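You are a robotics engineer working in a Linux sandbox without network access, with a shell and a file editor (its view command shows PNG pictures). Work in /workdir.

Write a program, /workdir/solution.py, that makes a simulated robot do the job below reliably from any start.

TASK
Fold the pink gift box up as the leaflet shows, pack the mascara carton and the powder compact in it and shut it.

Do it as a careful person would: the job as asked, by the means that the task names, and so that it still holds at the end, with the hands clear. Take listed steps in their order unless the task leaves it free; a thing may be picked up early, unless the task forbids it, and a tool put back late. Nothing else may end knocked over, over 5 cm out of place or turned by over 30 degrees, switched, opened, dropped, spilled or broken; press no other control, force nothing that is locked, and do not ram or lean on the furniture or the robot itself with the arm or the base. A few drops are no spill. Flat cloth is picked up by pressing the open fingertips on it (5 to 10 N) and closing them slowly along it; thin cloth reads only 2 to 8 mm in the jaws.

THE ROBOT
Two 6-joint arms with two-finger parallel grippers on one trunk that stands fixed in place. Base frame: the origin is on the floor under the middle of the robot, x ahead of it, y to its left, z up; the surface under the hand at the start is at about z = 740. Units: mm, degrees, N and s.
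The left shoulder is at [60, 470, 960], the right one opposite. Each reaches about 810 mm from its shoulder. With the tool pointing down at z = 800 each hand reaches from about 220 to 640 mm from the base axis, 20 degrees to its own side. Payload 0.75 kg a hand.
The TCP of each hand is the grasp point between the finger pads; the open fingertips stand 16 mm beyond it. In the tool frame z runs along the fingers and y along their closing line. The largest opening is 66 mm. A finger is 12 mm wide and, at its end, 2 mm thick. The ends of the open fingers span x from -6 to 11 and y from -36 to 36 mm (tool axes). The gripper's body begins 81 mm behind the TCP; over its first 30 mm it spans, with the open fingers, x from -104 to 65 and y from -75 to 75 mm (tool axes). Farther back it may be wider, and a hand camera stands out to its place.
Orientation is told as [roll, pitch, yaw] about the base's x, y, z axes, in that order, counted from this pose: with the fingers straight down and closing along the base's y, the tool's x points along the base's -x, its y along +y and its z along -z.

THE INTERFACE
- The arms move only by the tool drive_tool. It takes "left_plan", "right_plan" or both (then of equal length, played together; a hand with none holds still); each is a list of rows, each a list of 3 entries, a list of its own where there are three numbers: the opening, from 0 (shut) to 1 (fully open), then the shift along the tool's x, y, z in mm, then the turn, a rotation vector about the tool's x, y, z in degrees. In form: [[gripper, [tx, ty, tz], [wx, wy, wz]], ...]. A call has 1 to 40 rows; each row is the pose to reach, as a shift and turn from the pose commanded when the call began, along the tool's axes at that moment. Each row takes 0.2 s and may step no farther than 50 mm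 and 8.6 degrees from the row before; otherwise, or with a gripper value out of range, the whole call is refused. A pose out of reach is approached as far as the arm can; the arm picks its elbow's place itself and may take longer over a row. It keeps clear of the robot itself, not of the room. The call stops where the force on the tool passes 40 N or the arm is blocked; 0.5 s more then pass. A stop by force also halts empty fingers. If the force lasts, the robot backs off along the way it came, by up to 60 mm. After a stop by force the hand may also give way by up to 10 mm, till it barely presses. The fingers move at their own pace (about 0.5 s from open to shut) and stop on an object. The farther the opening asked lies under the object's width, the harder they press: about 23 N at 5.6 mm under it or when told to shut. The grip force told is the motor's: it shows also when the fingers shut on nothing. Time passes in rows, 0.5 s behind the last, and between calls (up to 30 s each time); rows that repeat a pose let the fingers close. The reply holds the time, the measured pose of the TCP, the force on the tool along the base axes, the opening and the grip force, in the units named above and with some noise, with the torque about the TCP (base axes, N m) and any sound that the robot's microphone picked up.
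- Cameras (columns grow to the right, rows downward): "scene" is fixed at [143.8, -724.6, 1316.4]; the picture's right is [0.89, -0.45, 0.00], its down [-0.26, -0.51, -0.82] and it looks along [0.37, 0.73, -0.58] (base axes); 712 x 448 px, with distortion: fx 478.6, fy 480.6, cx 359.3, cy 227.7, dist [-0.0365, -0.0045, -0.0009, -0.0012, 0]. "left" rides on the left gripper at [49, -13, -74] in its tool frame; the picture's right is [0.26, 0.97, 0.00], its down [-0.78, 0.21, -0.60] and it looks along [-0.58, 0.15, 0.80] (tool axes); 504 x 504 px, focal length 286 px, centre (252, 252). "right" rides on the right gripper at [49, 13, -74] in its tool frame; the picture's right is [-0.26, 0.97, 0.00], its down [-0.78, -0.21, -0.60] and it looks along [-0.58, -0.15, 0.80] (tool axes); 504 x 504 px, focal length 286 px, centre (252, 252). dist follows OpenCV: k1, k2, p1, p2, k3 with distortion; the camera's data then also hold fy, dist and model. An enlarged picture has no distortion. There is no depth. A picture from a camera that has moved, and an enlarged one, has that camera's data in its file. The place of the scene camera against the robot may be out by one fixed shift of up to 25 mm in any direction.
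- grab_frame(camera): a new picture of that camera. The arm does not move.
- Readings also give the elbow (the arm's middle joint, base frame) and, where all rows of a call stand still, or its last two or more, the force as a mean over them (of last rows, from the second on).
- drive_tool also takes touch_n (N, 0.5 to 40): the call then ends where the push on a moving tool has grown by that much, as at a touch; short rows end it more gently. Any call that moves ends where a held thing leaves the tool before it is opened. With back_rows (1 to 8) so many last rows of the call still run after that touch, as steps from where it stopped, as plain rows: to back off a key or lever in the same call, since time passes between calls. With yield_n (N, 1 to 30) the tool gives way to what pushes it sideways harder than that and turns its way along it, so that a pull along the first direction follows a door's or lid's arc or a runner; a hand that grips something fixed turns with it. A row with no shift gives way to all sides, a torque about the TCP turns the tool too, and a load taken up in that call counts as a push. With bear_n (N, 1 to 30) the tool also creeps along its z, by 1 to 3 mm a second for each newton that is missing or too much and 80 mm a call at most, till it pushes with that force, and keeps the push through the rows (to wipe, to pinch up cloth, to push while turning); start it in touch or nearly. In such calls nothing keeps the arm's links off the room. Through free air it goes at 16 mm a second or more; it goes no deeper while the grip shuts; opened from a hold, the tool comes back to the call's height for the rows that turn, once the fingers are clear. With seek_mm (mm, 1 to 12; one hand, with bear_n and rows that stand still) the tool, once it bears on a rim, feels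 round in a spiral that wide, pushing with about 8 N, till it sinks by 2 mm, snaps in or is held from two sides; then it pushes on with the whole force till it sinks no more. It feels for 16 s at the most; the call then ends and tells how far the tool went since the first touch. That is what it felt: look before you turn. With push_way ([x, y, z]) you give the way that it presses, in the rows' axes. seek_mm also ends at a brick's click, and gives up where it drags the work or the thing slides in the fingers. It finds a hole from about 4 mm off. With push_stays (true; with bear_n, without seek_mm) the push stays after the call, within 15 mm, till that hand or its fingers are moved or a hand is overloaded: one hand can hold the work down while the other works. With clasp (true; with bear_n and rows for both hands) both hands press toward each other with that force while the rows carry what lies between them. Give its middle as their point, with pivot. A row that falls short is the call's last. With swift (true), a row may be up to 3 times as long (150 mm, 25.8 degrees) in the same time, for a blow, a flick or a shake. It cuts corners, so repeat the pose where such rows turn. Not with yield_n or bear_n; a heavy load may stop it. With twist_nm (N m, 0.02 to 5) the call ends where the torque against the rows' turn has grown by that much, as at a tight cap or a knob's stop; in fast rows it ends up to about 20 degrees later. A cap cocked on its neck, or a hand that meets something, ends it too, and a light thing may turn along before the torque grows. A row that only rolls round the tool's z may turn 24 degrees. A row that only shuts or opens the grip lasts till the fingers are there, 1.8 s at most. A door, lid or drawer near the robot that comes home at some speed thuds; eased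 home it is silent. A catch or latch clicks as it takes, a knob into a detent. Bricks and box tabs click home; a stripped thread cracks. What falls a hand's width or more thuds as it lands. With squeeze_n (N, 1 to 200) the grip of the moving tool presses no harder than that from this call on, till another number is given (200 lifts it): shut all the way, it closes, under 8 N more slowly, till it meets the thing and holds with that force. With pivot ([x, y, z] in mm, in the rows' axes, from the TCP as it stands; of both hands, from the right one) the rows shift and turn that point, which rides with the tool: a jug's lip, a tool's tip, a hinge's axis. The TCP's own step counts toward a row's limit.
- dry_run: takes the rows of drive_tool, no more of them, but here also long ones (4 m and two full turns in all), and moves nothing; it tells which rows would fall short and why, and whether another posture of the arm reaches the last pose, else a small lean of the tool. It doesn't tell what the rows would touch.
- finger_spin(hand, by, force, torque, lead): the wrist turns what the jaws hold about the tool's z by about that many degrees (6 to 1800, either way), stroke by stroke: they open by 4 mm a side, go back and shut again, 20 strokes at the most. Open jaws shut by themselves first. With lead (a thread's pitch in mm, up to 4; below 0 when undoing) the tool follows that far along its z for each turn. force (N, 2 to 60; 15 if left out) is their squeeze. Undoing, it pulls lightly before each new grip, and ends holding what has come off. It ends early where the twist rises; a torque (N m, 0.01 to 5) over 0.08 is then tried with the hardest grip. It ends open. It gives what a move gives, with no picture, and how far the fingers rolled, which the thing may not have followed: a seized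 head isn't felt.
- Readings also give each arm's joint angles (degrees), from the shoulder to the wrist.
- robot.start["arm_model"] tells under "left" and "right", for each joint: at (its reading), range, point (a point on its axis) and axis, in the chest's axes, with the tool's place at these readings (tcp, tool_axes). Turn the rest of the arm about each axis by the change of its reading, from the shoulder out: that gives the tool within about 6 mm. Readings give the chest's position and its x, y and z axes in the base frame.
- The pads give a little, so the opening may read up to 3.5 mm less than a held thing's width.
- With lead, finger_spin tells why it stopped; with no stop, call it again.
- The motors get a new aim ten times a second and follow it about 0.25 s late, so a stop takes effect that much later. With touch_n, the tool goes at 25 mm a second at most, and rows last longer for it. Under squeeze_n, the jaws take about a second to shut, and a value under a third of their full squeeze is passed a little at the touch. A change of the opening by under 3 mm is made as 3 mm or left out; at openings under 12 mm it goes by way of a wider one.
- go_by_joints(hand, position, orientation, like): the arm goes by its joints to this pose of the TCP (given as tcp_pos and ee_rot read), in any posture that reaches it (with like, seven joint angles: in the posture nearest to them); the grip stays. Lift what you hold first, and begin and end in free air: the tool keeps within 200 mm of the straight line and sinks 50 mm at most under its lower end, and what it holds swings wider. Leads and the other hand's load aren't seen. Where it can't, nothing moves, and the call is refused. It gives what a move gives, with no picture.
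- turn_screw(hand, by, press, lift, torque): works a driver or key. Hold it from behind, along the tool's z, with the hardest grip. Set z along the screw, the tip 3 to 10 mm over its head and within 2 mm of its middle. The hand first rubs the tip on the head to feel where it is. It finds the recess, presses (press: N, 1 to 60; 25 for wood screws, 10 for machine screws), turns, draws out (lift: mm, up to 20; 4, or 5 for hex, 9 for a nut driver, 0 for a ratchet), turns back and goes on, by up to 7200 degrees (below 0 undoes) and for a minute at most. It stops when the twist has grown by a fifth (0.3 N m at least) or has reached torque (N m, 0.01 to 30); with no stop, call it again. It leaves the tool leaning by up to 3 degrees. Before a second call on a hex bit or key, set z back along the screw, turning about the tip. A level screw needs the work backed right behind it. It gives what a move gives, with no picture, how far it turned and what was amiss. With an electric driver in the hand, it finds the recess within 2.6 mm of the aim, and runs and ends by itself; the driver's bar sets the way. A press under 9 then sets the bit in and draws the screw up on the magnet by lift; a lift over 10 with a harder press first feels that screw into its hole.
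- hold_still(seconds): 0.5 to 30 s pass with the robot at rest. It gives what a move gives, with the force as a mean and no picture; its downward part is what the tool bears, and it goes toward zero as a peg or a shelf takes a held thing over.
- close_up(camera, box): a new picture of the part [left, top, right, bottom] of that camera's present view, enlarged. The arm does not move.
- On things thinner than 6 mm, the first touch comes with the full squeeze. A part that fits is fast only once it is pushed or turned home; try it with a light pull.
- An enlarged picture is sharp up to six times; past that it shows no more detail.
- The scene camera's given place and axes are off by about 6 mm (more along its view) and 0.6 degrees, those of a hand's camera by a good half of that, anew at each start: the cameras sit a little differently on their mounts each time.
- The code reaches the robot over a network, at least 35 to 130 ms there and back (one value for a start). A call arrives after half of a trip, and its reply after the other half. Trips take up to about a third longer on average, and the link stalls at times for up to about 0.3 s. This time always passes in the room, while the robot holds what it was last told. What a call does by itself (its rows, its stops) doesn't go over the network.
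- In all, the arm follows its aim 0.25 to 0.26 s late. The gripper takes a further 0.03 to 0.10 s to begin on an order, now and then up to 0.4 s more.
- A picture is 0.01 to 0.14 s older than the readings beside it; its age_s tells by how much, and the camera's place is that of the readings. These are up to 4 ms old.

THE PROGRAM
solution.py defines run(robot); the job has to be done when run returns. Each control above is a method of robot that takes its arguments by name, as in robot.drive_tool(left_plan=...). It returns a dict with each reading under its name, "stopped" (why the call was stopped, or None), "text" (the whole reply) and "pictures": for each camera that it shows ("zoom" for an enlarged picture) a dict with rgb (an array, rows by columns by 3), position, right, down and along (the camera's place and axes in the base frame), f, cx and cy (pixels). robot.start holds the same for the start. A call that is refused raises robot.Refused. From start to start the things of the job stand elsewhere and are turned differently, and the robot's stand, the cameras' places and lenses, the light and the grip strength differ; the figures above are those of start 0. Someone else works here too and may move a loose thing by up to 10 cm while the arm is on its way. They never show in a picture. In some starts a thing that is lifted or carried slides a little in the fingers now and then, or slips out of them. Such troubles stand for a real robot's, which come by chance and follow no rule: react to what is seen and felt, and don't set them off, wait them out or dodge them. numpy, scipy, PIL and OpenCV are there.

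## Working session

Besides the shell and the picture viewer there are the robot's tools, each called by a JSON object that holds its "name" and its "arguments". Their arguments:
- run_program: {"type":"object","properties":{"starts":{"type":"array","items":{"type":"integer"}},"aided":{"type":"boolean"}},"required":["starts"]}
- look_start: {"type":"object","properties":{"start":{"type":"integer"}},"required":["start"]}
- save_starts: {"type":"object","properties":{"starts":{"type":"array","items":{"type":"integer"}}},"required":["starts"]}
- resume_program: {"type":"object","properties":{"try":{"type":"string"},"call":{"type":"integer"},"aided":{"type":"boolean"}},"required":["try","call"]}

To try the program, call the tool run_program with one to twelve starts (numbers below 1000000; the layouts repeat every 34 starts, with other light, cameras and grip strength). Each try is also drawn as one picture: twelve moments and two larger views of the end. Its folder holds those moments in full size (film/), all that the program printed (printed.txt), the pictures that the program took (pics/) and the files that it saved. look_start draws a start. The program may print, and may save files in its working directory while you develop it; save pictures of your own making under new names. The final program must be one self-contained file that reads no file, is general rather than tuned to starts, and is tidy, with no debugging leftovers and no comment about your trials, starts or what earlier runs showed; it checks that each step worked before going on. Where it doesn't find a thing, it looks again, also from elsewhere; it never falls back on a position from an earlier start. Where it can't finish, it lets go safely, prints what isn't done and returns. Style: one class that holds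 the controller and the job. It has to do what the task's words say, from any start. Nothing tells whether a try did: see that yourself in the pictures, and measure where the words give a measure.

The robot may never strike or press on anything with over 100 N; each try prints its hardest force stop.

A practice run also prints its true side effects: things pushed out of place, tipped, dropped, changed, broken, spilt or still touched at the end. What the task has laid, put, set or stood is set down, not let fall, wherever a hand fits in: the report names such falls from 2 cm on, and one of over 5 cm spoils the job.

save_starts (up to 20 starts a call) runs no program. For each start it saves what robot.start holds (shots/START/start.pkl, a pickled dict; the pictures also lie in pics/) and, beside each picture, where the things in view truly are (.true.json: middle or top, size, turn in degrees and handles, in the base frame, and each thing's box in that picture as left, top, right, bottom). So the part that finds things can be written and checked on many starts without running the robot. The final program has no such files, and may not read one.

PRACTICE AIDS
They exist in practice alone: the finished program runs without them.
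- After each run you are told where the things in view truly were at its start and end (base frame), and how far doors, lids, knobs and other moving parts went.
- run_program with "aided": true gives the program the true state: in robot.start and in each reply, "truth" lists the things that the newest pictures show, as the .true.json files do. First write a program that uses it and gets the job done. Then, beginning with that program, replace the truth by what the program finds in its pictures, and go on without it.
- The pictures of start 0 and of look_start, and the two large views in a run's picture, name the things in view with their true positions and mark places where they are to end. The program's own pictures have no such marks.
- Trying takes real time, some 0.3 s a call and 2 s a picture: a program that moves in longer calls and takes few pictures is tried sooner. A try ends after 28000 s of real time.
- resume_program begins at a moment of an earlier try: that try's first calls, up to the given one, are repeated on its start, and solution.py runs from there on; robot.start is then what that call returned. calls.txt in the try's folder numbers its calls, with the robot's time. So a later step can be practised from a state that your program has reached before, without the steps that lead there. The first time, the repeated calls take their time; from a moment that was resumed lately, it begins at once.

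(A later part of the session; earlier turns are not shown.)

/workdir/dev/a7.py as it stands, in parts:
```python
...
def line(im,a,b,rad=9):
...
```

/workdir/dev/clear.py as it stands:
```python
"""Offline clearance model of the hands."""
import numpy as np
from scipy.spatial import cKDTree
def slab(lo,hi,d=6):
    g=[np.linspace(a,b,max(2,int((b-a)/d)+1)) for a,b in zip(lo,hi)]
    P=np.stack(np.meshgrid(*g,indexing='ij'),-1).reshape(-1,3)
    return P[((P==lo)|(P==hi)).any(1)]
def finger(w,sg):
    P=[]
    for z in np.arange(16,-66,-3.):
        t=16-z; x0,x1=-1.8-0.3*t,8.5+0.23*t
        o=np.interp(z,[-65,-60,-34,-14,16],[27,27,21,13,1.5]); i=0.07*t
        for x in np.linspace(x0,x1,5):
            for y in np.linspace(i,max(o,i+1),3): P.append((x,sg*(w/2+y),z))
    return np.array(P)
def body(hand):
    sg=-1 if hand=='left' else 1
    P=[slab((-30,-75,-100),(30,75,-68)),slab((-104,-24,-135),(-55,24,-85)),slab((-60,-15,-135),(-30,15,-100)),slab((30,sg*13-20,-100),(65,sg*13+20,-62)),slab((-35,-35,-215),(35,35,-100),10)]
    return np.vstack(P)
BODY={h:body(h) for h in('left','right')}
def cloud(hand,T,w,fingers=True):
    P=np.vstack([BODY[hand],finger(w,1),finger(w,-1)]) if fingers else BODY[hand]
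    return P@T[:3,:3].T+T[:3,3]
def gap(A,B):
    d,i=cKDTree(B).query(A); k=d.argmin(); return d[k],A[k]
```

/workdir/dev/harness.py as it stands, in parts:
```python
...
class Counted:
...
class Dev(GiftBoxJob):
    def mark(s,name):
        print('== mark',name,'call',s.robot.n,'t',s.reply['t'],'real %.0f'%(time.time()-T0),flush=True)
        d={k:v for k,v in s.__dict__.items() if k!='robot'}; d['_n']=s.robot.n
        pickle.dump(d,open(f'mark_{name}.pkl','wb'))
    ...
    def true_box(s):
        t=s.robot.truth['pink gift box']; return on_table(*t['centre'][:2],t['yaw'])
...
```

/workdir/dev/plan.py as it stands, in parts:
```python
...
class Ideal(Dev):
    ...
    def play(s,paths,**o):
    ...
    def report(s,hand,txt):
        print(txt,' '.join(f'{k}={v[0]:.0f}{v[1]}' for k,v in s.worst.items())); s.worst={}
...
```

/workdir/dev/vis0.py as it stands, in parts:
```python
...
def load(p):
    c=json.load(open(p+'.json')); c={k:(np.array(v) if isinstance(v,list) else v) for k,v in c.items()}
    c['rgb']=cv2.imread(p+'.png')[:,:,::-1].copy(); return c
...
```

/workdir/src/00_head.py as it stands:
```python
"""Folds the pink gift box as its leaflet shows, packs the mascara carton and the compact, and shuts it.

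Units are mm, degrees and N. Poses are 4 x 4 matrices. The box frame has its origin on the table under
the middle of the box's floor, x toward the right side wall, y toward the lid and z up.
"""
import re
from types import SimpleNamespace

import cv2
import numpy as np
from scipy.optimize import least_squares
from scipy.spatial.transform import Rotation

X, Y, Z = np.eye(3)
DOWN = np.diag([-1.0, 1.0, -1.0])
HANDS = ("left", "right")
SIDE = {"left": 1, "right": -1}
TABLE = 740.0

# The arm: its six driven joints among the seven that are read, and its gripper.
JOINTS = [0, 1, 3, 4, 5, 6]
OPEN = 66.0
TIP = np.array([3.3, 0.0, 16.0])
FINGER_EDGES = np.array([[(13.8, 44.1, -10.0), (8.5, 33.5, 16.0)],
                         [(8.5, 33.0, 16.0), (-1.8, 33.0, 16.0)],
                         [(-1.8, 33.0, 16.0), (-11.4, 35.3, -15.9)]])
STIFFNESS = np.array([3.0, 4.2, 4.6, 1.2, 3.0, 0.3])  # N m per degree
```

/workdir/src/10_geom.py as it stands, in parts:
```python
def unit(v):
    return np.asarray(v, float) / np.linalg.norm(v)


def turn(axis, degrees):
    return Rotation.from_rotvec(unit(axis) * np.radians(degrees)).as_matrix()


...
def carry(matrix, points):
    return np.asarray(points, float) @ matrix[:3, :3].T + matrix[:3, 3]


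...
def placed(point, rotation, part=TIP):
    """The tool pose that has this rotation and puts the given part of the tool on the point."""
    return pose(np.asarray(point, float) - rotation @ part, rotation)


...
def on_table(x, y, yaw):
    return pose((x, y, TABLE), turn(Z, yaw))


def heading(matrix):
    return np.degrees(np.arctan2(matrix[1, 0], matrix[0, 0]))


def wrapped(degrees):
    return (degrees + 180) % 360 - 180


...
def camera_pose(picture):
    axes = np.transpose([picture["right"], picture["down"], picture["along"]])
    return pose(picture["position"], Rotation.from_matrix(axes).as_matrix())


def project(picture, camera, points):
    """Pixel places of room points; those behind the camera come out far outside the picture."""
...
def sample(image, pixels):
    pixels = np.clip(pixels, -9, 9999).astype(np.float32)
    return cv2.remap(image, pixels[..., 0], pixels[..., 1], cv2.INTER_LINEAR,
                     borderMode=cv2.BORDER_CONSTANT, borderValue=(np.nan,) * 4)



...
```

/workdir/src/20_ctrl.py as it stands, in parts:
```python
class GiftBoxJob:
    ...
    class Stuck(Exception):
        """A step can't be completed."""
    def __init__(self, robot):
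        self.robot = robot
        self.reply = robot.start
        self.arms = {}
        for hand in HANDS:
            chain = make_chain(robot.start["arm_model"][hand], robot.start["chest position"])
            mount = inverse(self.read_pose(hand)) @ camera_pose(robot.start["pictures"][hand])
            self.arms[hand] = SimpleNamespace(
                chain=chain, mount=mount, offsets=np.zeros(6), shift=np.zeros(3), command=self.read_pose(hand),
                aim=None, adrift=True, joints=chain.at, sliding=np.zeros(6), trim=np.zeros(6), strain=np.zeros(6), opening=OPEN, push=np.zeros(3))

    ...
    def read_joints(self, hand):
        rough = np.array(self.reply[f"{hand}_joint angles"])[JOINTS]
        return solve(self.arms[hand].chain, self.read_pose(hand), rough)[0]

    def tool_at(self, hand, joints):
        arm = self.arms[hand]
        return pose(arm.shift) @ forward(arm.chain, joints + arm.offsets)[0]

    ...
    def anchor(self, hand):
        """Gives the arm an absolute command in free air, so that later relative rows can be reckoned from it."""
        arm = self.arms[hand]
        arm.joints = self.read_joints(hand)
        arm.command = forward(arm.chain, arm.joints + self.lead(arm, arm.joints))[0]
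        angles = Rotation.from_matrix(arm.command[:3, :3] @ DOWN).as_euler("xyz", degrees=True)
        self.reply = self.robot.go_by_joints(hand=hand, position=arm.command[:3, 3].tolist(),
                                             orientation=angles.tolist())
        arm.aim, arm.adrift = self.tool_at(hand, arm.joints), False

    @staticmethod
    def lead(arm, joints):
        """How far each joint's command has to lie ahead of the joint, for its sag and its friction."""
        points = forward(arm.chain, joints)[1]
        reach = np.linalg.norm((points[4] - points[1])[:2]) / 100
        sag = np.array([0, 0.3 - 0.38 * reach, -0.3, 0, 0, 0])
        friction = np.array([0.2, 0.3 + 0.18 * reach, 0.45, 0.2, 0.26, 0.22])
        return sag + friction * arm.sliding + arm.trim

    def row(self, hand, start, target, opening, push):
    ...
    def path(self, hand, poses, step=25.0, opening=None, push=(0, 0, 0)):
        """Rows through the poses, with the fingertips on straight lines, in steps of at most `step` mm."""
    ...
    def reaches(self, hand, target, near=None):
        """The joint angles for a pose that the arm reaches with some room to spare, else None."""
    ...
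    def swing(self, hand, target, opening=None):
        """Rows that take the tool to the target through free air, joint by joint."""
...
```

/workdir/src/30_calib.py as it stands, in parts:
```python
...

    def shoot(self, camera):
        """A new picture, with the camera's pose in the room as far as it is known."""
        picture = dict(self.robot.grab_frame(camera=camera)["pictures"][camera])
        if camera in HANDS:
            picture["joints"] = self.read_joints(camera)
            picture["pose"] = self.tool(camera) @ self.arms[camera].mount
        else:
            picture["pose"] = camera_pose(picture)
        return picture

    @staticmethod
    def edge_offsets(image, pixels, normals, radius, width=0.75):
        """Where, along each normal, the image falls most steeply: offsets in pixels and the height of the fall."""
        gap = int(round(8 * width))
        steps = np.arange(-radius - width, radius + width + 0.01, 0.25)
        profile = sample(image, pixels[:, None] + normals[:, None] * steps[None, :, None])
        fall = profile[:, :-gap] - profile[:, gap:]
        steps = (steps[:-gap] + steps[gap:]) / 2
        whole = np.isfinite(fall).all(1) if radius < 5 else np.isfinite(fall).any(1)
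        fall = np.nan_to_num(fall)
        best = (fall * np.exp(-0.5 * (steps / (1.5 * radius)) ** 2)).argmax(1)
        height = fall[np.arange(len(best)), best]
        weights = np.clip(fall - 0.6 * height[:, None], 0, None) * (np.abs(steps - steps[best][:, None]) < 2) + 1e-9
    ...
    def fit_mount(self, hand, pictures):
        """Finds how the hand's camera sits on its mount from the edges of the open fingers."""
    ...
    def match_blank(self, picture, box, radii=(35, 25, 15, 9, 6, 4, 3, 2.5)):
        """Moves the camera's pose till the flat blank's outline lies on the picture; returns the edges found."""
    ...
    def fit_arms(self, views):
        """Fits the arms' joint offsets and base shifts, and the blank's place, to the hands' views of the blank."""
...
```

View /workdir/pics/ov0.png

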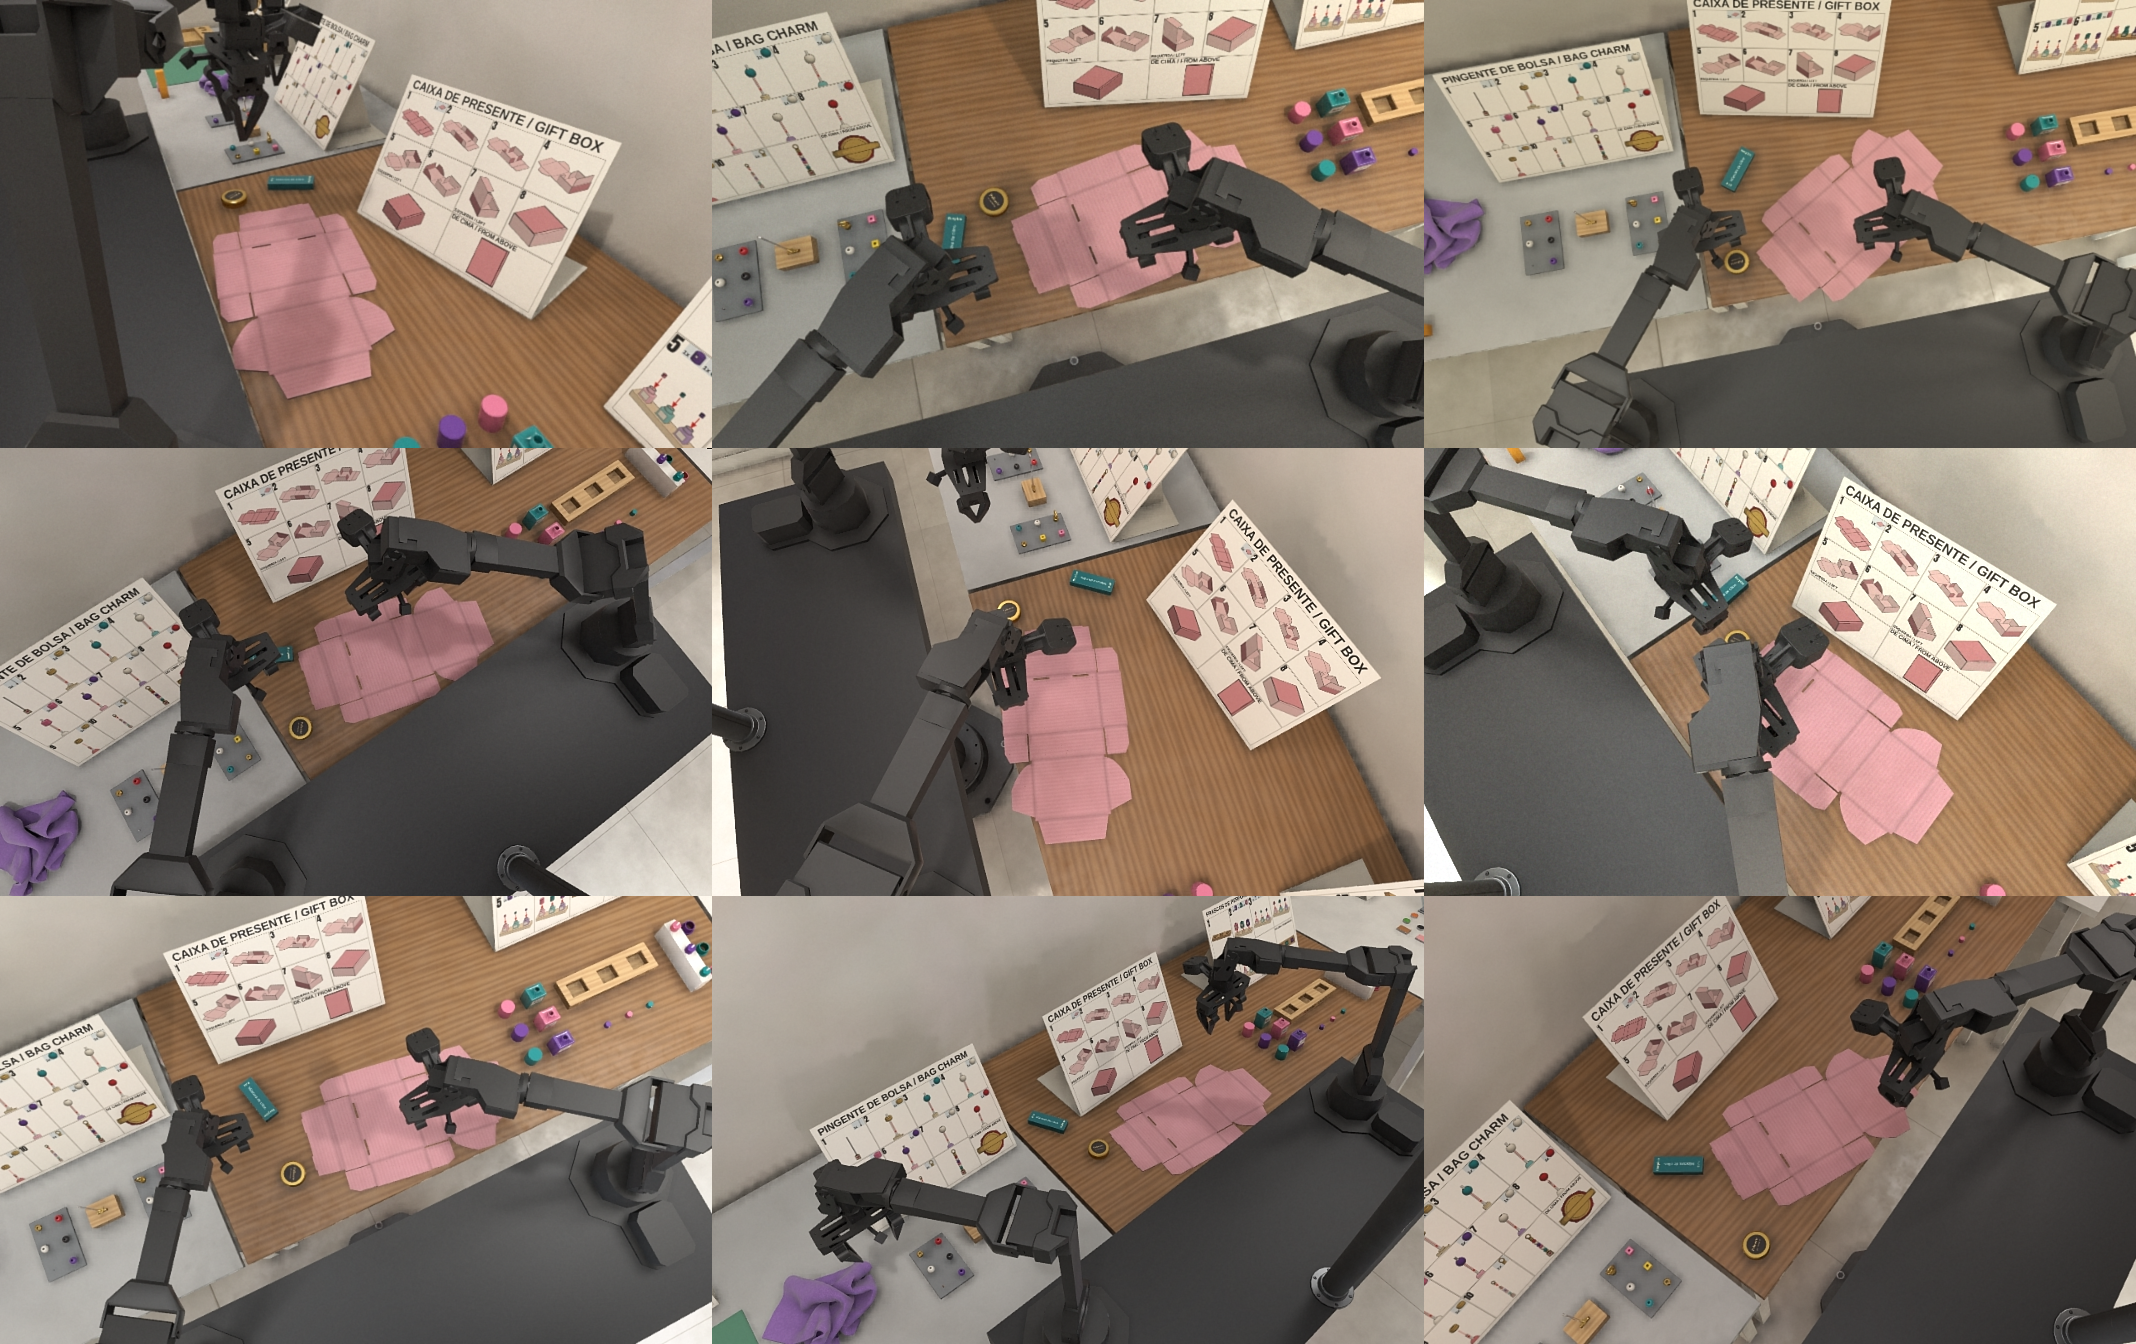

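```bash
cd /workdir; cat ov.py geo.py; python3 - <<'E'
import json,numpy as np
for s in range(34):
    T={}
    for c in('scene','left','right'):
        for t in json.load(open(f'shots/{s}/pics/000_{c}.true.json'))['things']: T[t['name']]=t
    f=lambda n:(*[int(v) for v in T[n]['centre'][:2]],int(T[n]['yaw'])%360) if n in T else None
    print(s,f('pink gift box'),f('mascara carton'),f('powder compact'),[n for n in T if 'pink' not in n and n not in('mascara carton','powder compact')])
E
```

```text
import json,pickle,numpy as np
from PIL import Image
for s in range(34):
    T={}
    for c in ('scene','right','left'):
        for t in json.load(open(f'shots/{s}/pics/000_{c}.true.json'))['things']: T[t['name']]=t
    d=pickle.load(open(f'shots/{s}/start.pkl','rb'))
    def f(n):
        t=T.get(n)
        return (t['centre'],t['size'],t['yaw']) if t else None
    print(s,f('pink gift box'),f('mascara carton'),f('powder compact'),d['left_tcp_pos'],d['right_tcp_pos'],d['chest position'], d['pictures']['scene']['position'])
    if s<3: print(list(T))
for k in range(0,34,9):
    ims=[Image.open(f'shots/{s}/pics/000_scene.png') for s in range(k,min(k+9,34))]
    W=Image.new('RGB',(712*3,448*3))
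    for i,im in enumerate(ims): W.paste(im,(712*(i%3),448*(i//3)))
    W.save(f'pics/ov{k}.png')
import json,pickle,numpy as np,collections
D=collections.defaultdict(list)
for s in range(34):
    T={}
    for c in ('scene','right','left'):
        for t in json.load(open(f'shots/{s}/pics/000_{c}.true.json'))['things']: T[t['name']]=t
    b=T['pink gift box']; a=np.radians(b['yaw']); R=np.array([[np.cos(a),-np.sin(a),0],[np.sin(a),np.cos(a),0],[0,0,1]]); c=np.array(b['centre'])
    for n,t in T.items():
        if n.startswith('pink gift box ') and 'pivot' in t:
            D[n].append(np.r_[R.T@(t['centre']-c),R.T@(t['pivot']-c),R.T@t['axis'],(R.T@(t['handles'][0]-c) if 'handles' in t else [0,0,0])])
        if 'leaflet' in n or 'cap' in n or 'bottle' in n: print(s,n,t['centre'],t['size'],t['yaw'],t['foot_top_z'])
np.set_printoptions(precision=1,suppress=True,linewidth=200)
for n,v in D.items(): print(n,len(v),np.mean(v,0))
0 (338, -35, 171) (433, 224, 244) (297, 215, 209) ['yellow square bead', 'gold flat bead', 'charm ring', 'white round bead', 'teal round bead', 'charm pin']
1 (437, -137, 187) (475, 168, 252) (532, 76, 204) ['gold flat bead', 'yellow square bead', 'teal round bead']
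2 (418, -45, 211) (593, 157, 232) (377, 197, 96) ['gold flat bead', 'yellow square bead', 'teal round bead']
3 (337, -25, 164) (485, 187, 153) (296, 222, 142) ['yellow square bead', 'gold flat bead', 'charm ring', 'white round bead', 'teal round bead']
4 (424, -117, 167) (584, 150, 55) (369, 135, 3) ['gold flat bead']
5 (418, -73, 191) (437, 267, 278) (390, 158, 119) ['gold flat bead', 'yellow square bead', 'teal round bead']
6 (394, -92, 171) (564, 151, 103) (374, 149, 151) ['yellow square bead', 'gold flat bead', 'teal round bead', 'white round bead']
7 (349, -140, 173) (576, 140, 120) (418, 94, 247) ['nail buffer block', 'gift box leaflet']
8 (445, -58, 158) (600, 162, 308) (361, 198, 292) ['nail buffer block', 'charm pin']
9 (426, -69, 177) (526, 228, 96) (295, 199, 206) ['gold flat bead', 'yellow square bead', 'teal round bead', 'white round bead']
10 (364, -10, 206) (563, 194, 310) (306, 202, 256) ['yellow square bead', 'gold flat bead', 'teal round bead', 'white round bead', 'charm ring', 'charm pin']
11 (367, 7, 192) (564, 183, 264) (363, 240, 182) ['yellow square bead', 'charm ring', 'white round bead', 'gold flat bead', 'teal round bead', 'charm pin']
12 (432, -116, 346) (589, 249, 237) (307, 116, 120) []
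13 (480, -159, 187) (567, 86, 170) (446, 130, 54) ['gold flat bead', 'yellow square bead', 'teal round bead', 'white round bead', 'charm ring']
14 (423, -15, 178) (563, 203, 37) (384, 243, 50) ['gold flat bead', 'yellow square bead', 'teal round bead']
15 (502, -239, 146) (347, 141, 274) (404, 56, 260) ['gold flat bead', 'yellow square bead', 'teal round bead']
16 (461, -134, 205) (528, 122, 222) (361, 73, 194) ['gold flat bead', 'yellow square bead', 'teal round bead']
17 (466, -2, 167) (549, 267, 41) (374, 318, 244) ['yellow square bead', 'gold flat bead', 'charm ring', 'white round bead', 'teal round bead']
18 (371, -96, 179) (414, 243, 176) (286, 201, 56) []
19 (479, -33, 175) (589, 215, 2) (502, 199, 49) ['gold flat bead', 'yellow square bead', 'teal round bead', 'white round bead', 'charm ring']
20 (414, -19, 152) (403, 320, 153) (276, 198, 274) ['yellow square bead', 'gold flat bead', 'charm ring', 'white round bead', 'teal round bead']
21 (343, -153, 183) (471, 90, 92) (277, 156, 197) []
22 (246, 44, 187) (479, 247, 98) (334, 294, 344) ['yellow square bead', 'charm ring']
23 (453, -105, 124) (627, 163, 355) (348, 150, 217) []
24 (395, -94, 30) (531, 164, 217) (299, 237, 11) ['gold flat bead', 'yellow square bead']
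25 (323, 20, 147) (550, 216, 120) (382, 286, 304) ['yellow square bead', 'gold flat bead']
26 (402, -263, 160) (445, 82, 180) (297, 9, 60) ['gift box leaflet']
27 (381, -92, 325) (478, 227, 290) (272, 120, 236) ['yellow square bead', 'gold flat bead']
28 (405, -86, 169) (319, 142, 2) (472, 151, 359) ['gold flat bead', 'yellow square bead', 'teal round bead']
29 (466, -90, 174) (497, 180, 2) (340, 170, 172) []
30 (411, -106, 178) (547, 136, 230) (361, 131, 136) ['gold flat bead']
31 (386, -6, 181) (551, 197, 11) (409, 224, 161) []
32 (454, -60, 159) (533, 233, 349) (307, 240, 235) ['gold flat bead']
33 (352, -84, 152) (374, 196, 348) (284, 206, 156) ['gold flat bead', 'yellow square bead', 'teal round bead']
```

```bash
cd /workdir; cat > dev/c1.py <<'E'
from harness import *
import matplotlib
E
cat > dev/c1.py <<'E'
from harness import *
np.set_printoptions(precision=2,suppress=True,linewidth=200)
def truth(s):
    T={}
    for c in('scene','left','right'):
        for t in json.load(open(f'/workdir/shots/{s}/pics/000_{c}.true.json'))['things']: T[t['name']]=t
    return T
if __name__=='__main__':
  W=np.full((700,700,3),255,np.uint8)
  for s in range(34):
    st=pickle.load(open(f'/workdir/shots/{s}/start.pkl','rb')); T=truth(s)
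    for c in('scene','left','right'):
        p=st['pictures'][c]; L=np.log(cv2.GaussianBlur(p['rgb'].astype(np.float32),(0,0),0.8)+8).reshape(-1,3)
        k=np.random.randint(0,len(L),1500); L=L[k]
        a=L[:,0]-L[:,2]; b=L[:,0]+L[:,2]-2*L[:,1]
        for x,y,col in zip(a,b,np.exp(L)-8):
            u,v=int(350+x*220),int(350-y*300)
            if 0<=u<700 and 0<=v<700: W[v,u]=np.clip(col,0,220)
  for t in np.arange(-1.5,1.6,.5):
    cv2.line(W,(int(350+t*220),0),(int(350+t*220),700),(0,0,255),1); cv2.line(W,(0,int(350-t*300)),(700,int(350-t*300)),(0,0,255),1)
  cv2.imwrite('/workdir/pics/m.png',W[...,::-1])
E
cd dev; python3 c1.py
```

```text
(no output)
```

View /workdir/pics/m.png

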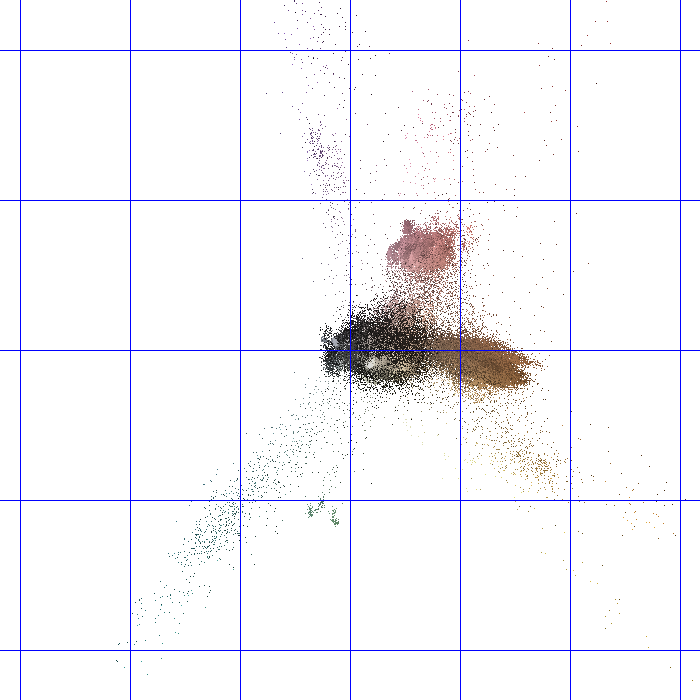

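```bash
cd /workdir; cp -r src src_old037; cat >> src/00_head.py <<'E'
E
python3 - <<'E'
import re
s=open('/workdir/src/10_geom.py').read()
s+='''

def tints(picture):
    """How pink (against green) and how warm (red against blue) each pixel is, whatever its brightness."""
    logs = np.log(cv2.GaussianBlur(picture["rgb"].astype(np.float32), (0, 0), 0.7) + 8)
    return logs[..., 0] + logs[..., 2] - 2 * logs[..., 1], logs[..., 0] - logs[..., 2]


def ramp(values, none, full):
    return np.clip((values - none) / (full - none), 0, 1)


def from_above(picture, image, height=0.0):
    """An image laid out on the map of the table."""
    return np.nan_to_num(sample(image.astype(np.float32), project(picture, picture["pose"], MAP + height * Z)))


def cells(points):
    """The row and the column of the map for each point."""
    index = np.round((np.asarray(points)[..., :2] - MAP[0, 0, :2]) / CELL).astype(int)
    return tuple(np.moveaxis(np.clip(index, 0, np.subtract(MAP.shape[:2], 1)), -1, 0))


def covered(frame, polygon):
    """The cells of the map under a polygon that is given in the frame."""
    corners = np.column_stack(cells(carry(frame, np.column_stack([polygon, np.zeros(len(polygon))])))[::-1])
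    return cv2.fillPoly(np.zeros(MAP.shape[:2], np.uint8), [corners.astype(np.int32)], 1) > 0


def distance_to(mask):
    return cv2.distanceTransform((~mask).astype(np.uint8), cv2.DIST_L2, 5) * CELL


def best_match(evidence, shape, yaws):
    """Where on the map, and at which yaw, a shape (a function of points in its own frame) meets most evidence."""
    span = np.arange(-300, 301, CELL)
    around = np.stack([*np.meshgrid(span, span, indexing="ij"), np.zeros((len(span),) * 2)], -1)
    found = []
    for yaw in yaws:
        template = shape(around @ turn(Z, yaw)).astype(np.float32)
        score = cv2.filter2D(evidence.astype(np.float32), -1, template, borderType=cv2.BORDER_CONSTANT)
        found.append((score.max() / template[template > 0].sum(), *MAP.reshape(-1, 3)[score.argmax(), :2], yaw))
    score, *place = max(found)
    return on_table(*place), score
'''
open('/workdir/src/10_geom.py','w').write(s)
s=open('/workdir/src/00_head.py').read()
s=s.replace('''TABLE = 740.0
''','''TABLE = 740.0
CELL = 4.0
MAP = np.stack(np.meshgrid(np.arange(0, 860, CELL), np.arange(-720, 520, CELL), TABLE, indexing="ij"), -1)[:, :, 0]
''')
open('/workdir/src/00_head.py','w').write(s)
E
cat > dev/c2.py <<'E'
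from c1 import *
def blank(points):
    m=cv2.fillPoly(np.zeros((800,800),np.float32),[np.round(OUTLINE+400).astype(np.int32)],1)
    return np.nan_to_num(sample(m,points[...,:2]+400))
for s in range(34):
    st=pickle.load(open(f'/workdir/shots/{s}/start.pkl','rb')); T=truth(s); t0=time.time()
    E=0
    for c in('scene','left','right'):
        p=st['pictures'][c]; p['pose']=camera_pose(p); pk,w=tints(p)
        E=E+from_above(p,ramp(pk,.12,.22)*ramp(w,0,.1)-ramp(w,.35,.5)*ramp(pk,.15,.08))
    b,sc=best_match(np.clip(E,-1,1),blank,range(0,360,4)); t=T['pink gift box']
    print(s,np.round(b[:2,3]-t['centre'][:2]),round(wrapped(heading(b)-t['yaw'])),'%.2f'%sc,'%.1fs'%(time.time()-t0),end=' | ')
E
cd dev; python3 c2.py
```

```text
0 [14. -9.] 1 0.97 0.4s | 1 [ 19. -15.] -3 0.90 0.4s | 2 [-2. -7.] 1 0.96 0.4s | 3 [ 3. -7.] 0 0.93 0.4s | 4 [0. 1.] 1 0.93 0.4s | 5 [-10.  -3.] 1 0.94 0.4s | 6 [-18.  -8.] 1 0.96 0.4s | 7 [ -5. -20.] -1 0.93 0.4s | 8 [-9. -6.] -2 0.98 0.4s | 9 [6. 1.] -1 0.95 0.4s | 10 [  4. -10.] -2 0.93 0.4s | 11 [ -7. -15.] 0 0.92 0.4s | 12 [-4. -8.] -2 0.88 0.4s | 13 [12. -1.] 1 0.98 0.4s | 14 [1. 7.] -2 0.92 0.4s | 15 [10. -1.] 2 0.94 0.4s | 16 [23. -6.] -1 0.91 0.4s | 17 [6. 6.] 1 0.94 0.4s | 18 [-7. -4.] 1 0.96 0.4s | 19 [ 1. -7.] 1 0.93 0.4s | 20 [-18.   3.] 0 0.88 0.4s | 21 [-3. -3.] -3 0.97 0.4s | 22 [ 10. -12.] 1 0.79 0.4s | 23 [-9.  1.] 0 0.99 0.4s | 24 [  9. -10.] 2 0.98 0.4s | 25 [-3.  0.] 1 0.88 0.4s | 26 [-2. 11.] 0 0.97 0.4s | 27 [  3. -12.] -1 0.88 0.4s | 28 [ -1. -10.] 3 0.94 0.4s | 29 [ -2. -10.] 2 0.92 0.4s | 30 [  9. -10.] 2 0.95 0.4s | 31 [-6. -6.] -1 0.92 0.4s | 32 [  2. -16.] -3 0.96 0.4s | 33 [8. 8.] 0 0.86 0.4s | 
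```

```bash
cd /workdir; cat > src/35_survey.py <<'E'

    # ---------------------------------------------------------------- getting to know the table

    def viewpoint(self, hand, target, yaw=0, lean=(25, 0), distance=330):
        """A pose in reach whose camera sees the target above the fingertips; the tool leans toward its shoulder."""
        mount = self.arms[hand].mount
        sight = unit(mount[:3, :3] @ (0, -0.35, 1))
        for extra in range(0, 45, 5):
            rotation = turn(X, -SIDE[hand] * (lean[0] + extra)) @ turn(Y, lean[1] - extra / 2) @ turn(Z, yaw) @ DOWN
            view = placed(target, rotation, mount[:3, 3] + distance * sight)
            if self.reaches(hand, view) is not None:
                return view
        return None

    def rest(self, hand):
        return placed((330, SIDE[hand] * 330, 960), DOWN)

    def tour(self, hand):
        """Pictures of the blank from several sides."""
        pictures, side, middle = [], SIDE[hand], carry(self.box, (0, 30, 0))
        for place, yaw, lean, distance in (((0, 60), 0, (10, 0), 330), ((0, 50), -70, (15, 10), 270),
                                           ((20, 0), -30, (35, -15), 250), ((-30, 20), 20, (0, 15), 250),
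                                           ((0, 0), 75, (25, 0), 270)):
            view = self.viewpoint(hand, middle + (place[0], side * place[1], 0), side * yaw, lean, distance)
            if view is not None:
                self.play({hand: self.swing(hand, view)})
                pictures.append(self.shoot(hand))
        self.play({hand: self.swing(hand, self.rest(hand))})
        return pictures + [self.shoot(hand)]

    def find_blank(self, pictures):
        evidence = sum(from_above(picture, self.card_against_table(picture)) for picture in pictures)
        mask = cv2.fillPoly(np.zeros((800, 800), np.float32), [np.round(OUTLINE + 400).astype(np.int32)], 1)
        self.box, score = best_match(np.clip(evidence, -1, 1), lambda p: np.nan_to_num(sample(mask, p[..., :2] + 400)),
                                     range(0, 360, 4))
        return score

    def calibrate(self, pictures):
        """Fits both arms and the scene camera to their views of the flat blank; tells whether all views agree."""
        views = []
        for hand in HANDS:
            own = [picture for picture in pictures if picture["camera"] == hand]
            self.fit_mount(hand, own)
            matches = [self.match_blank(self.posed(picture), self.box) for picture in own]
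            if sum(edges is not None for edges in matches) < 3:
                return False
            views += [(hand, edges) for edges in matches if edges]
        misfit = self.fit_arms(views)
        print("calibrated", len(views), misfit)
        for hand, arm in self.arms.items():
            arm.aim = self.tool_at(hand, arm.joints)
        return misfit < 2.5

    def survey(self):
        for hand in HANDS:
            self.anchor(hand)
        self.play({hand: self.swing(hand, self.rest(hand)) for hand in HANDS})
        pictures = [self.shoot(camera) for camera in CAMERAS]
        for _ in range(3):
            self.find_blank(pictures)
            pictures = self.tour("left") + self.tour("right")
            if self.calibrate(pictures):
                return pictures
            pictures.append(self.shoot("scene"))
        raise self.Stuck("the flat box wasn't found")
E
python3 - <<'E'
s=open('/workdir/src/30_calib.py').read()
a=s.index('    def shoot'); b=s.index('    @staticmethod\n    def edge_offsets')
s=s[:a]+'''    def shoot(self, camera):
        picture = dict(self.robot.grab_frame(camera=camera)["pictures"][camera], camera=camera)
        if camera in HANDS:
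            picture["joints"] = self.read_joints(camera)
        return self.posed(picture)

    def posed(self, picture):
        """Adds the camera's pose in the room to a picture, as far as that is known by now."""
        camera = picture["camera"]
        if camera in HANDS:
            picture["pose"] = self.tool_at(camera, picture["joints"]) @ self.arms[camera].mount
        else:
            picture["pose"] = self.scene_error @ camera_pose(picture)
        return picture

    def card_against_table(self, picture):
        """1 where a pixel shows pink card, -1 where it shows the table's wood, and 0 for all else."""
        pink, warm = tints(picture)
        card = self.warmth[picture["camera"]]
        return ramp(pink, 0.12, 0.22) * ramp(warm, 0, 0.1) - ramp(warm, card, card + 0.15) * ramp(pink, 0.17, 0.07)

'''+s[b:]
open('/workdir/src/30_calib.py','w').write(s)
s=open('/workdir/src/20_ctrl.py').read()
s=s.replace('''        self.arms = {}
''','''        self.box, self.angles = None, dict.fromkeys(PANELS, 0.0)
        self.scene_error, self.warmth = np.eye(4), dict.fromkeys(CAMERAS, 0.35)
        self.arms = {}
''')
open('/workdir/src/20_ctrl.py','w').write(s)
s=open('/workdir/src/00_head.py').read()
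s=s.replace('''SIDE = {''','''CAMERAS = ("scene", *HANDS)
SIDE = {''')
open('/workdir/src/00_head.py','w').write(s)
E
cat > dev/p4.py <<'E'
from plan import *
from c1 import truth
for s in range(34):
    t=truth(s)['pink gift box']; j=Ideal(s,box=(*t['centre'][:2],t['yaw'])); j.shoot=lambda h:0
    n=[len(j.tour(h)) for h in HANDS]; print(s,n,int(t['centre'][0]),end=' '); j.report(None,'')
E
cd dev; python3 p4.py | awk '{print $1,$2,$3,$4,$5,$9,$10,$11,$12,$13,$14,$15,$16,$17}'
```

```text
0 [5, 6] 338 jstep=-17r hands=168[ -3. 55. 271.] body z=118r platform=58r leaflet x=-370r
1 [6, 6] 437 jstep=-12r hands=156[ 52. -32. 245.] body z=131l platform=152l leaflet x=-480r
2 [6, 6] 418 jstep=-12r hands=187[ 31. 23. 249.] body z=135l platform=153l leaflet x=-473r
3 [5, 6] 337 jstep=-18r hands=157[-25. 73. 273.] body z=112r platform=45r leaflet x=-372l 
4 [6, 6] 424 jstep=-13r hands=152[ 40. 6. 253.] body z=134l platform=135l leaflet x=-457r
5 [6, 6] 418 jstep=-13r hands=175[ 21. 15. 253.] body z=134l platform=142l leaflet x=-464r
6 [6, 6] 394 jstep=-14r hands=152[ 12. 20. 260.] body z=134l platform=113l leaflet x=-427r
7 [6, 6] 349 jstep=-15r hands=110[ 25. 16. 264.] body z=134l platform=81l leaflet x=-383r
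8 [6, 6] 445 jstep=-13r hands=193[ 43. 33. 249.] body z=134l platform=151l leaflet x=-473r
9 [6, 6] 426 jstep=-13r hands=178[ 24. 21. 253.] body z=134l platform=143l leaflet x=-464r
10 [6, 6] 364 jstep=-11r hands=196[ 13. 53. 265.] body z=135l platform=103l leaflet x=-415r
11 [6, 6] 367 jstep=-11r hands=186[ 5. 81. 270.] body z=136l platform=101l leaflet x=-412r
12 [6, 6] 432 jstep=-12r hands=192[-42. 33. 249.] body z=134l platform=156l leaflet x=-479r 
13 [6, 6] 480 jstep=-11r hands=162[ 70. -53. 233.] body z=131l platform=192l leaflet x=-524r
14 [6, 6] 423 jstep=-12r hands=210[ 31. 40. 249.] body z=135l platform=141l leaflet x=-449r
15 [5, 6] 502 jstep=-11r hands=126[174. -15. 290.] body z=89l platform=163l leaflet x=-525r 
16 [6, 6] 461 jstep=-12r hands=167[ 31. -44. 245.] body z=132l platform=185l leaflet x=-513r
17 [6, 6] 466 jstep=-10r hands=231[ 28. 45. 249.] body z=132l platform=169l leaflet x=-480l
18 [6, 6] 371 jstep=-15r hands=147[ -6. 18. 263.] body z=134l platform=99l leaflet x=-408r
19 [6, 6] 479 jstep=-10r hands=224[ 42. 21. 249.] body z=131l platform=185l leaflet x=-494r
20 [6, 6] 414 jstep=-11r hands=188[ 5. 64. 258.] body z=135l platform=123l leaflet x=-439r
21 [6, 6] 343 jstep=-14r hands=114[ 3. -4. 262.] body z=133l platform=79l leaflet x=-382r
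22 [6, 6] 246 jstep=-56l hands=207[-13. 101. 264.] body z=114l platform=19l leaflet x=-328r 
23 [6, 6] 453 jstep=-13r hands=158[ 32. 55. 249.] body z=131l platform=140l leaflet x=-468r
24 [6, 6] 395 jstep=-12r hands=164[-28. 16. 269.] body z=135l platform=106l leaflet x=-417r 
25 [5, 5] 323 jstep=-8r hands=182[-54. 83. 261.] body z=211l platform=119l leaflet x=-358l 
26 [6, 6] 402 jstep=-12r hands=83[100. -20. 212.] body z=111l platform=96l leaflet x=-431r 
27 [6, 6] 381 jstep=-11r hands=187[ -6. 14. 251.] body z=135l platform=121l leaflet x=-437r
28 [6, 6] 405 jstep=-14r hands=159[ 25. 24. 253.] body z=134l platform=121l leaflet x=-438r
29 [6, 6] 466 jstep=-12r hands=185[ 53. 2. 248.] body z=131l platform=172l leaflet x=-502r
30 [6, 6] 411 jstep=-13r hands=160[ 35. -1. 252.] body z=131l platform=123l leaflet x=-450r
31 [6, 6] 386 jstep=-11r hands=197[ 21. 57. 258.] body z=135l platform=111l leaflet x=-425r
32 [6, 6] 454 jstep=-12r hands=192[ 42. 32. 249.] body z=135l platform=160l leaflet x=-483r
33 [6, 6] 352 jstep=-13r hands=144[ 8. 42. 263.] body z=135l platform=76l leaflet x=-377r
```

```bash
cd /workdir; python3 - <<'E'
s=open('/workdir/src/35_survey.py').read()
s=s.replace('''        pictures, side, middle = [], SIDE[hand], carry(self.box, (0, 30, 0))
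''','''        pictures, side = [], SIDE[hand]
        middle = np.clip(carry(self.box, (0, 30, 0)), (380, -230, TABLE), (480, 50, TABLE))
''')
open('/workdir/src/35_survey.py','w').write(s)
E
cd dev; python3 p4.py | awk '{print $1,$2,$3,$5,$9,$(NF-2)}' | tr '\n' '|'; cd ..; cat > solution.py <<'E'
import sys; sys.path.insert(0,'/workdir/dev')
from harness import *
def run(robot):
    j=Dev(Counted(robot))
    shots=[]; sh=j.shoot
    def shoot(c): p=sh(c); shots.append(p); return p
    j.shoot=shoot
    try:
        j.survey()
        j.shoot('scene')
        print('box',j.box[:2,3],heading(j.box),'true',j.true_box()[:2,3],heading(j.true_box()))
    except j.Stuck as e: print('STUCK',e)
    del j.shoot
    pickle.dump((shots,j.robot.truth),open('shots.pkl','wb')); j.mark('cal')
E
```

```text
0 [6, 6] jstep=-12r hands=168[-33. platform=106l|1 [6, 6] jstep=-12r hands=156[ platform=152l|2 [6, 6] jstep=-12r hands=187[ platform=153l|3 [6, 6] jstep=-12r hands=179[-39. platform=106l|4 [6, 6] jstep=-13r hands=152[ platform=135l|5 [6, 6] jstep=-13r hands=175[ platform=142l|6 [6, 6] jstep=-14r hands=152[ platform=113l|7 [6, 6] jstep=-14r hands=127[-26. platform=105l|8 [6, 6] jstep=-13r hands=193[ platform=151l|9 [6, 6] jstep=-13r hands=178[ platform=143l|10 [6, 6] jstep=-11r hands=196[ platform=106l|11 [6, 6] jstep=-11r hands=186[ platform=106l|12 [6, 6] jstep=-12r hands=192[-42. platform=156l|13 [6, 6] jstep=-11r hands=161[ platform=188l|14 [6, 6] jstep=-12r hands=210[ platform=141l|15 [6, 6] jstep=-11r hands=136[178. platform=174l|16 [6, 6] jstep=-12r hands=167[ platform=185l|17 [6, 6] jstep=-10r hands=231[ platform=169l|18 [6, 6] jstep=-14r hands=148[ platform=106l|19 [6, 6] jstep=-10r hands=224[ platform=185l|20 [6, 6] jstep=-11r hands=188[ platform=123l|21 [6, 6] jstep=-13r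 hands=114[-33. platform=104l|22 [6, 6] jstep=-12l hands=193[-142. platform=106l|23 [6, 6] jstep=-13r hands=158[ platform=140l|24 [6, 6] jstep=-12r hands=164[-28. platform=106l|25 [6, 6] jstep=-11r hands=205[-83. platform=106l|26 [6, 6] jstep=-13r hands=97[ platform=108l|27 [6, 6] jstep=-11r hands=187[ platform=121l|28 [6, 6] jstep=-14r hands=159[ platform=121l|29 [6, 6] jstep=-12r hands=185[ platform=172l|30 [6, 6] jstep=-13r hands=160[ platform=123l|31 [6, 6] jstep=-11r hands=197[ platform=111l|32 [6, 6] jstep=-12r hands=192[ platform=160l|33 [6, 6] jstep=-15r hands=144[-29. platform=107l|
```

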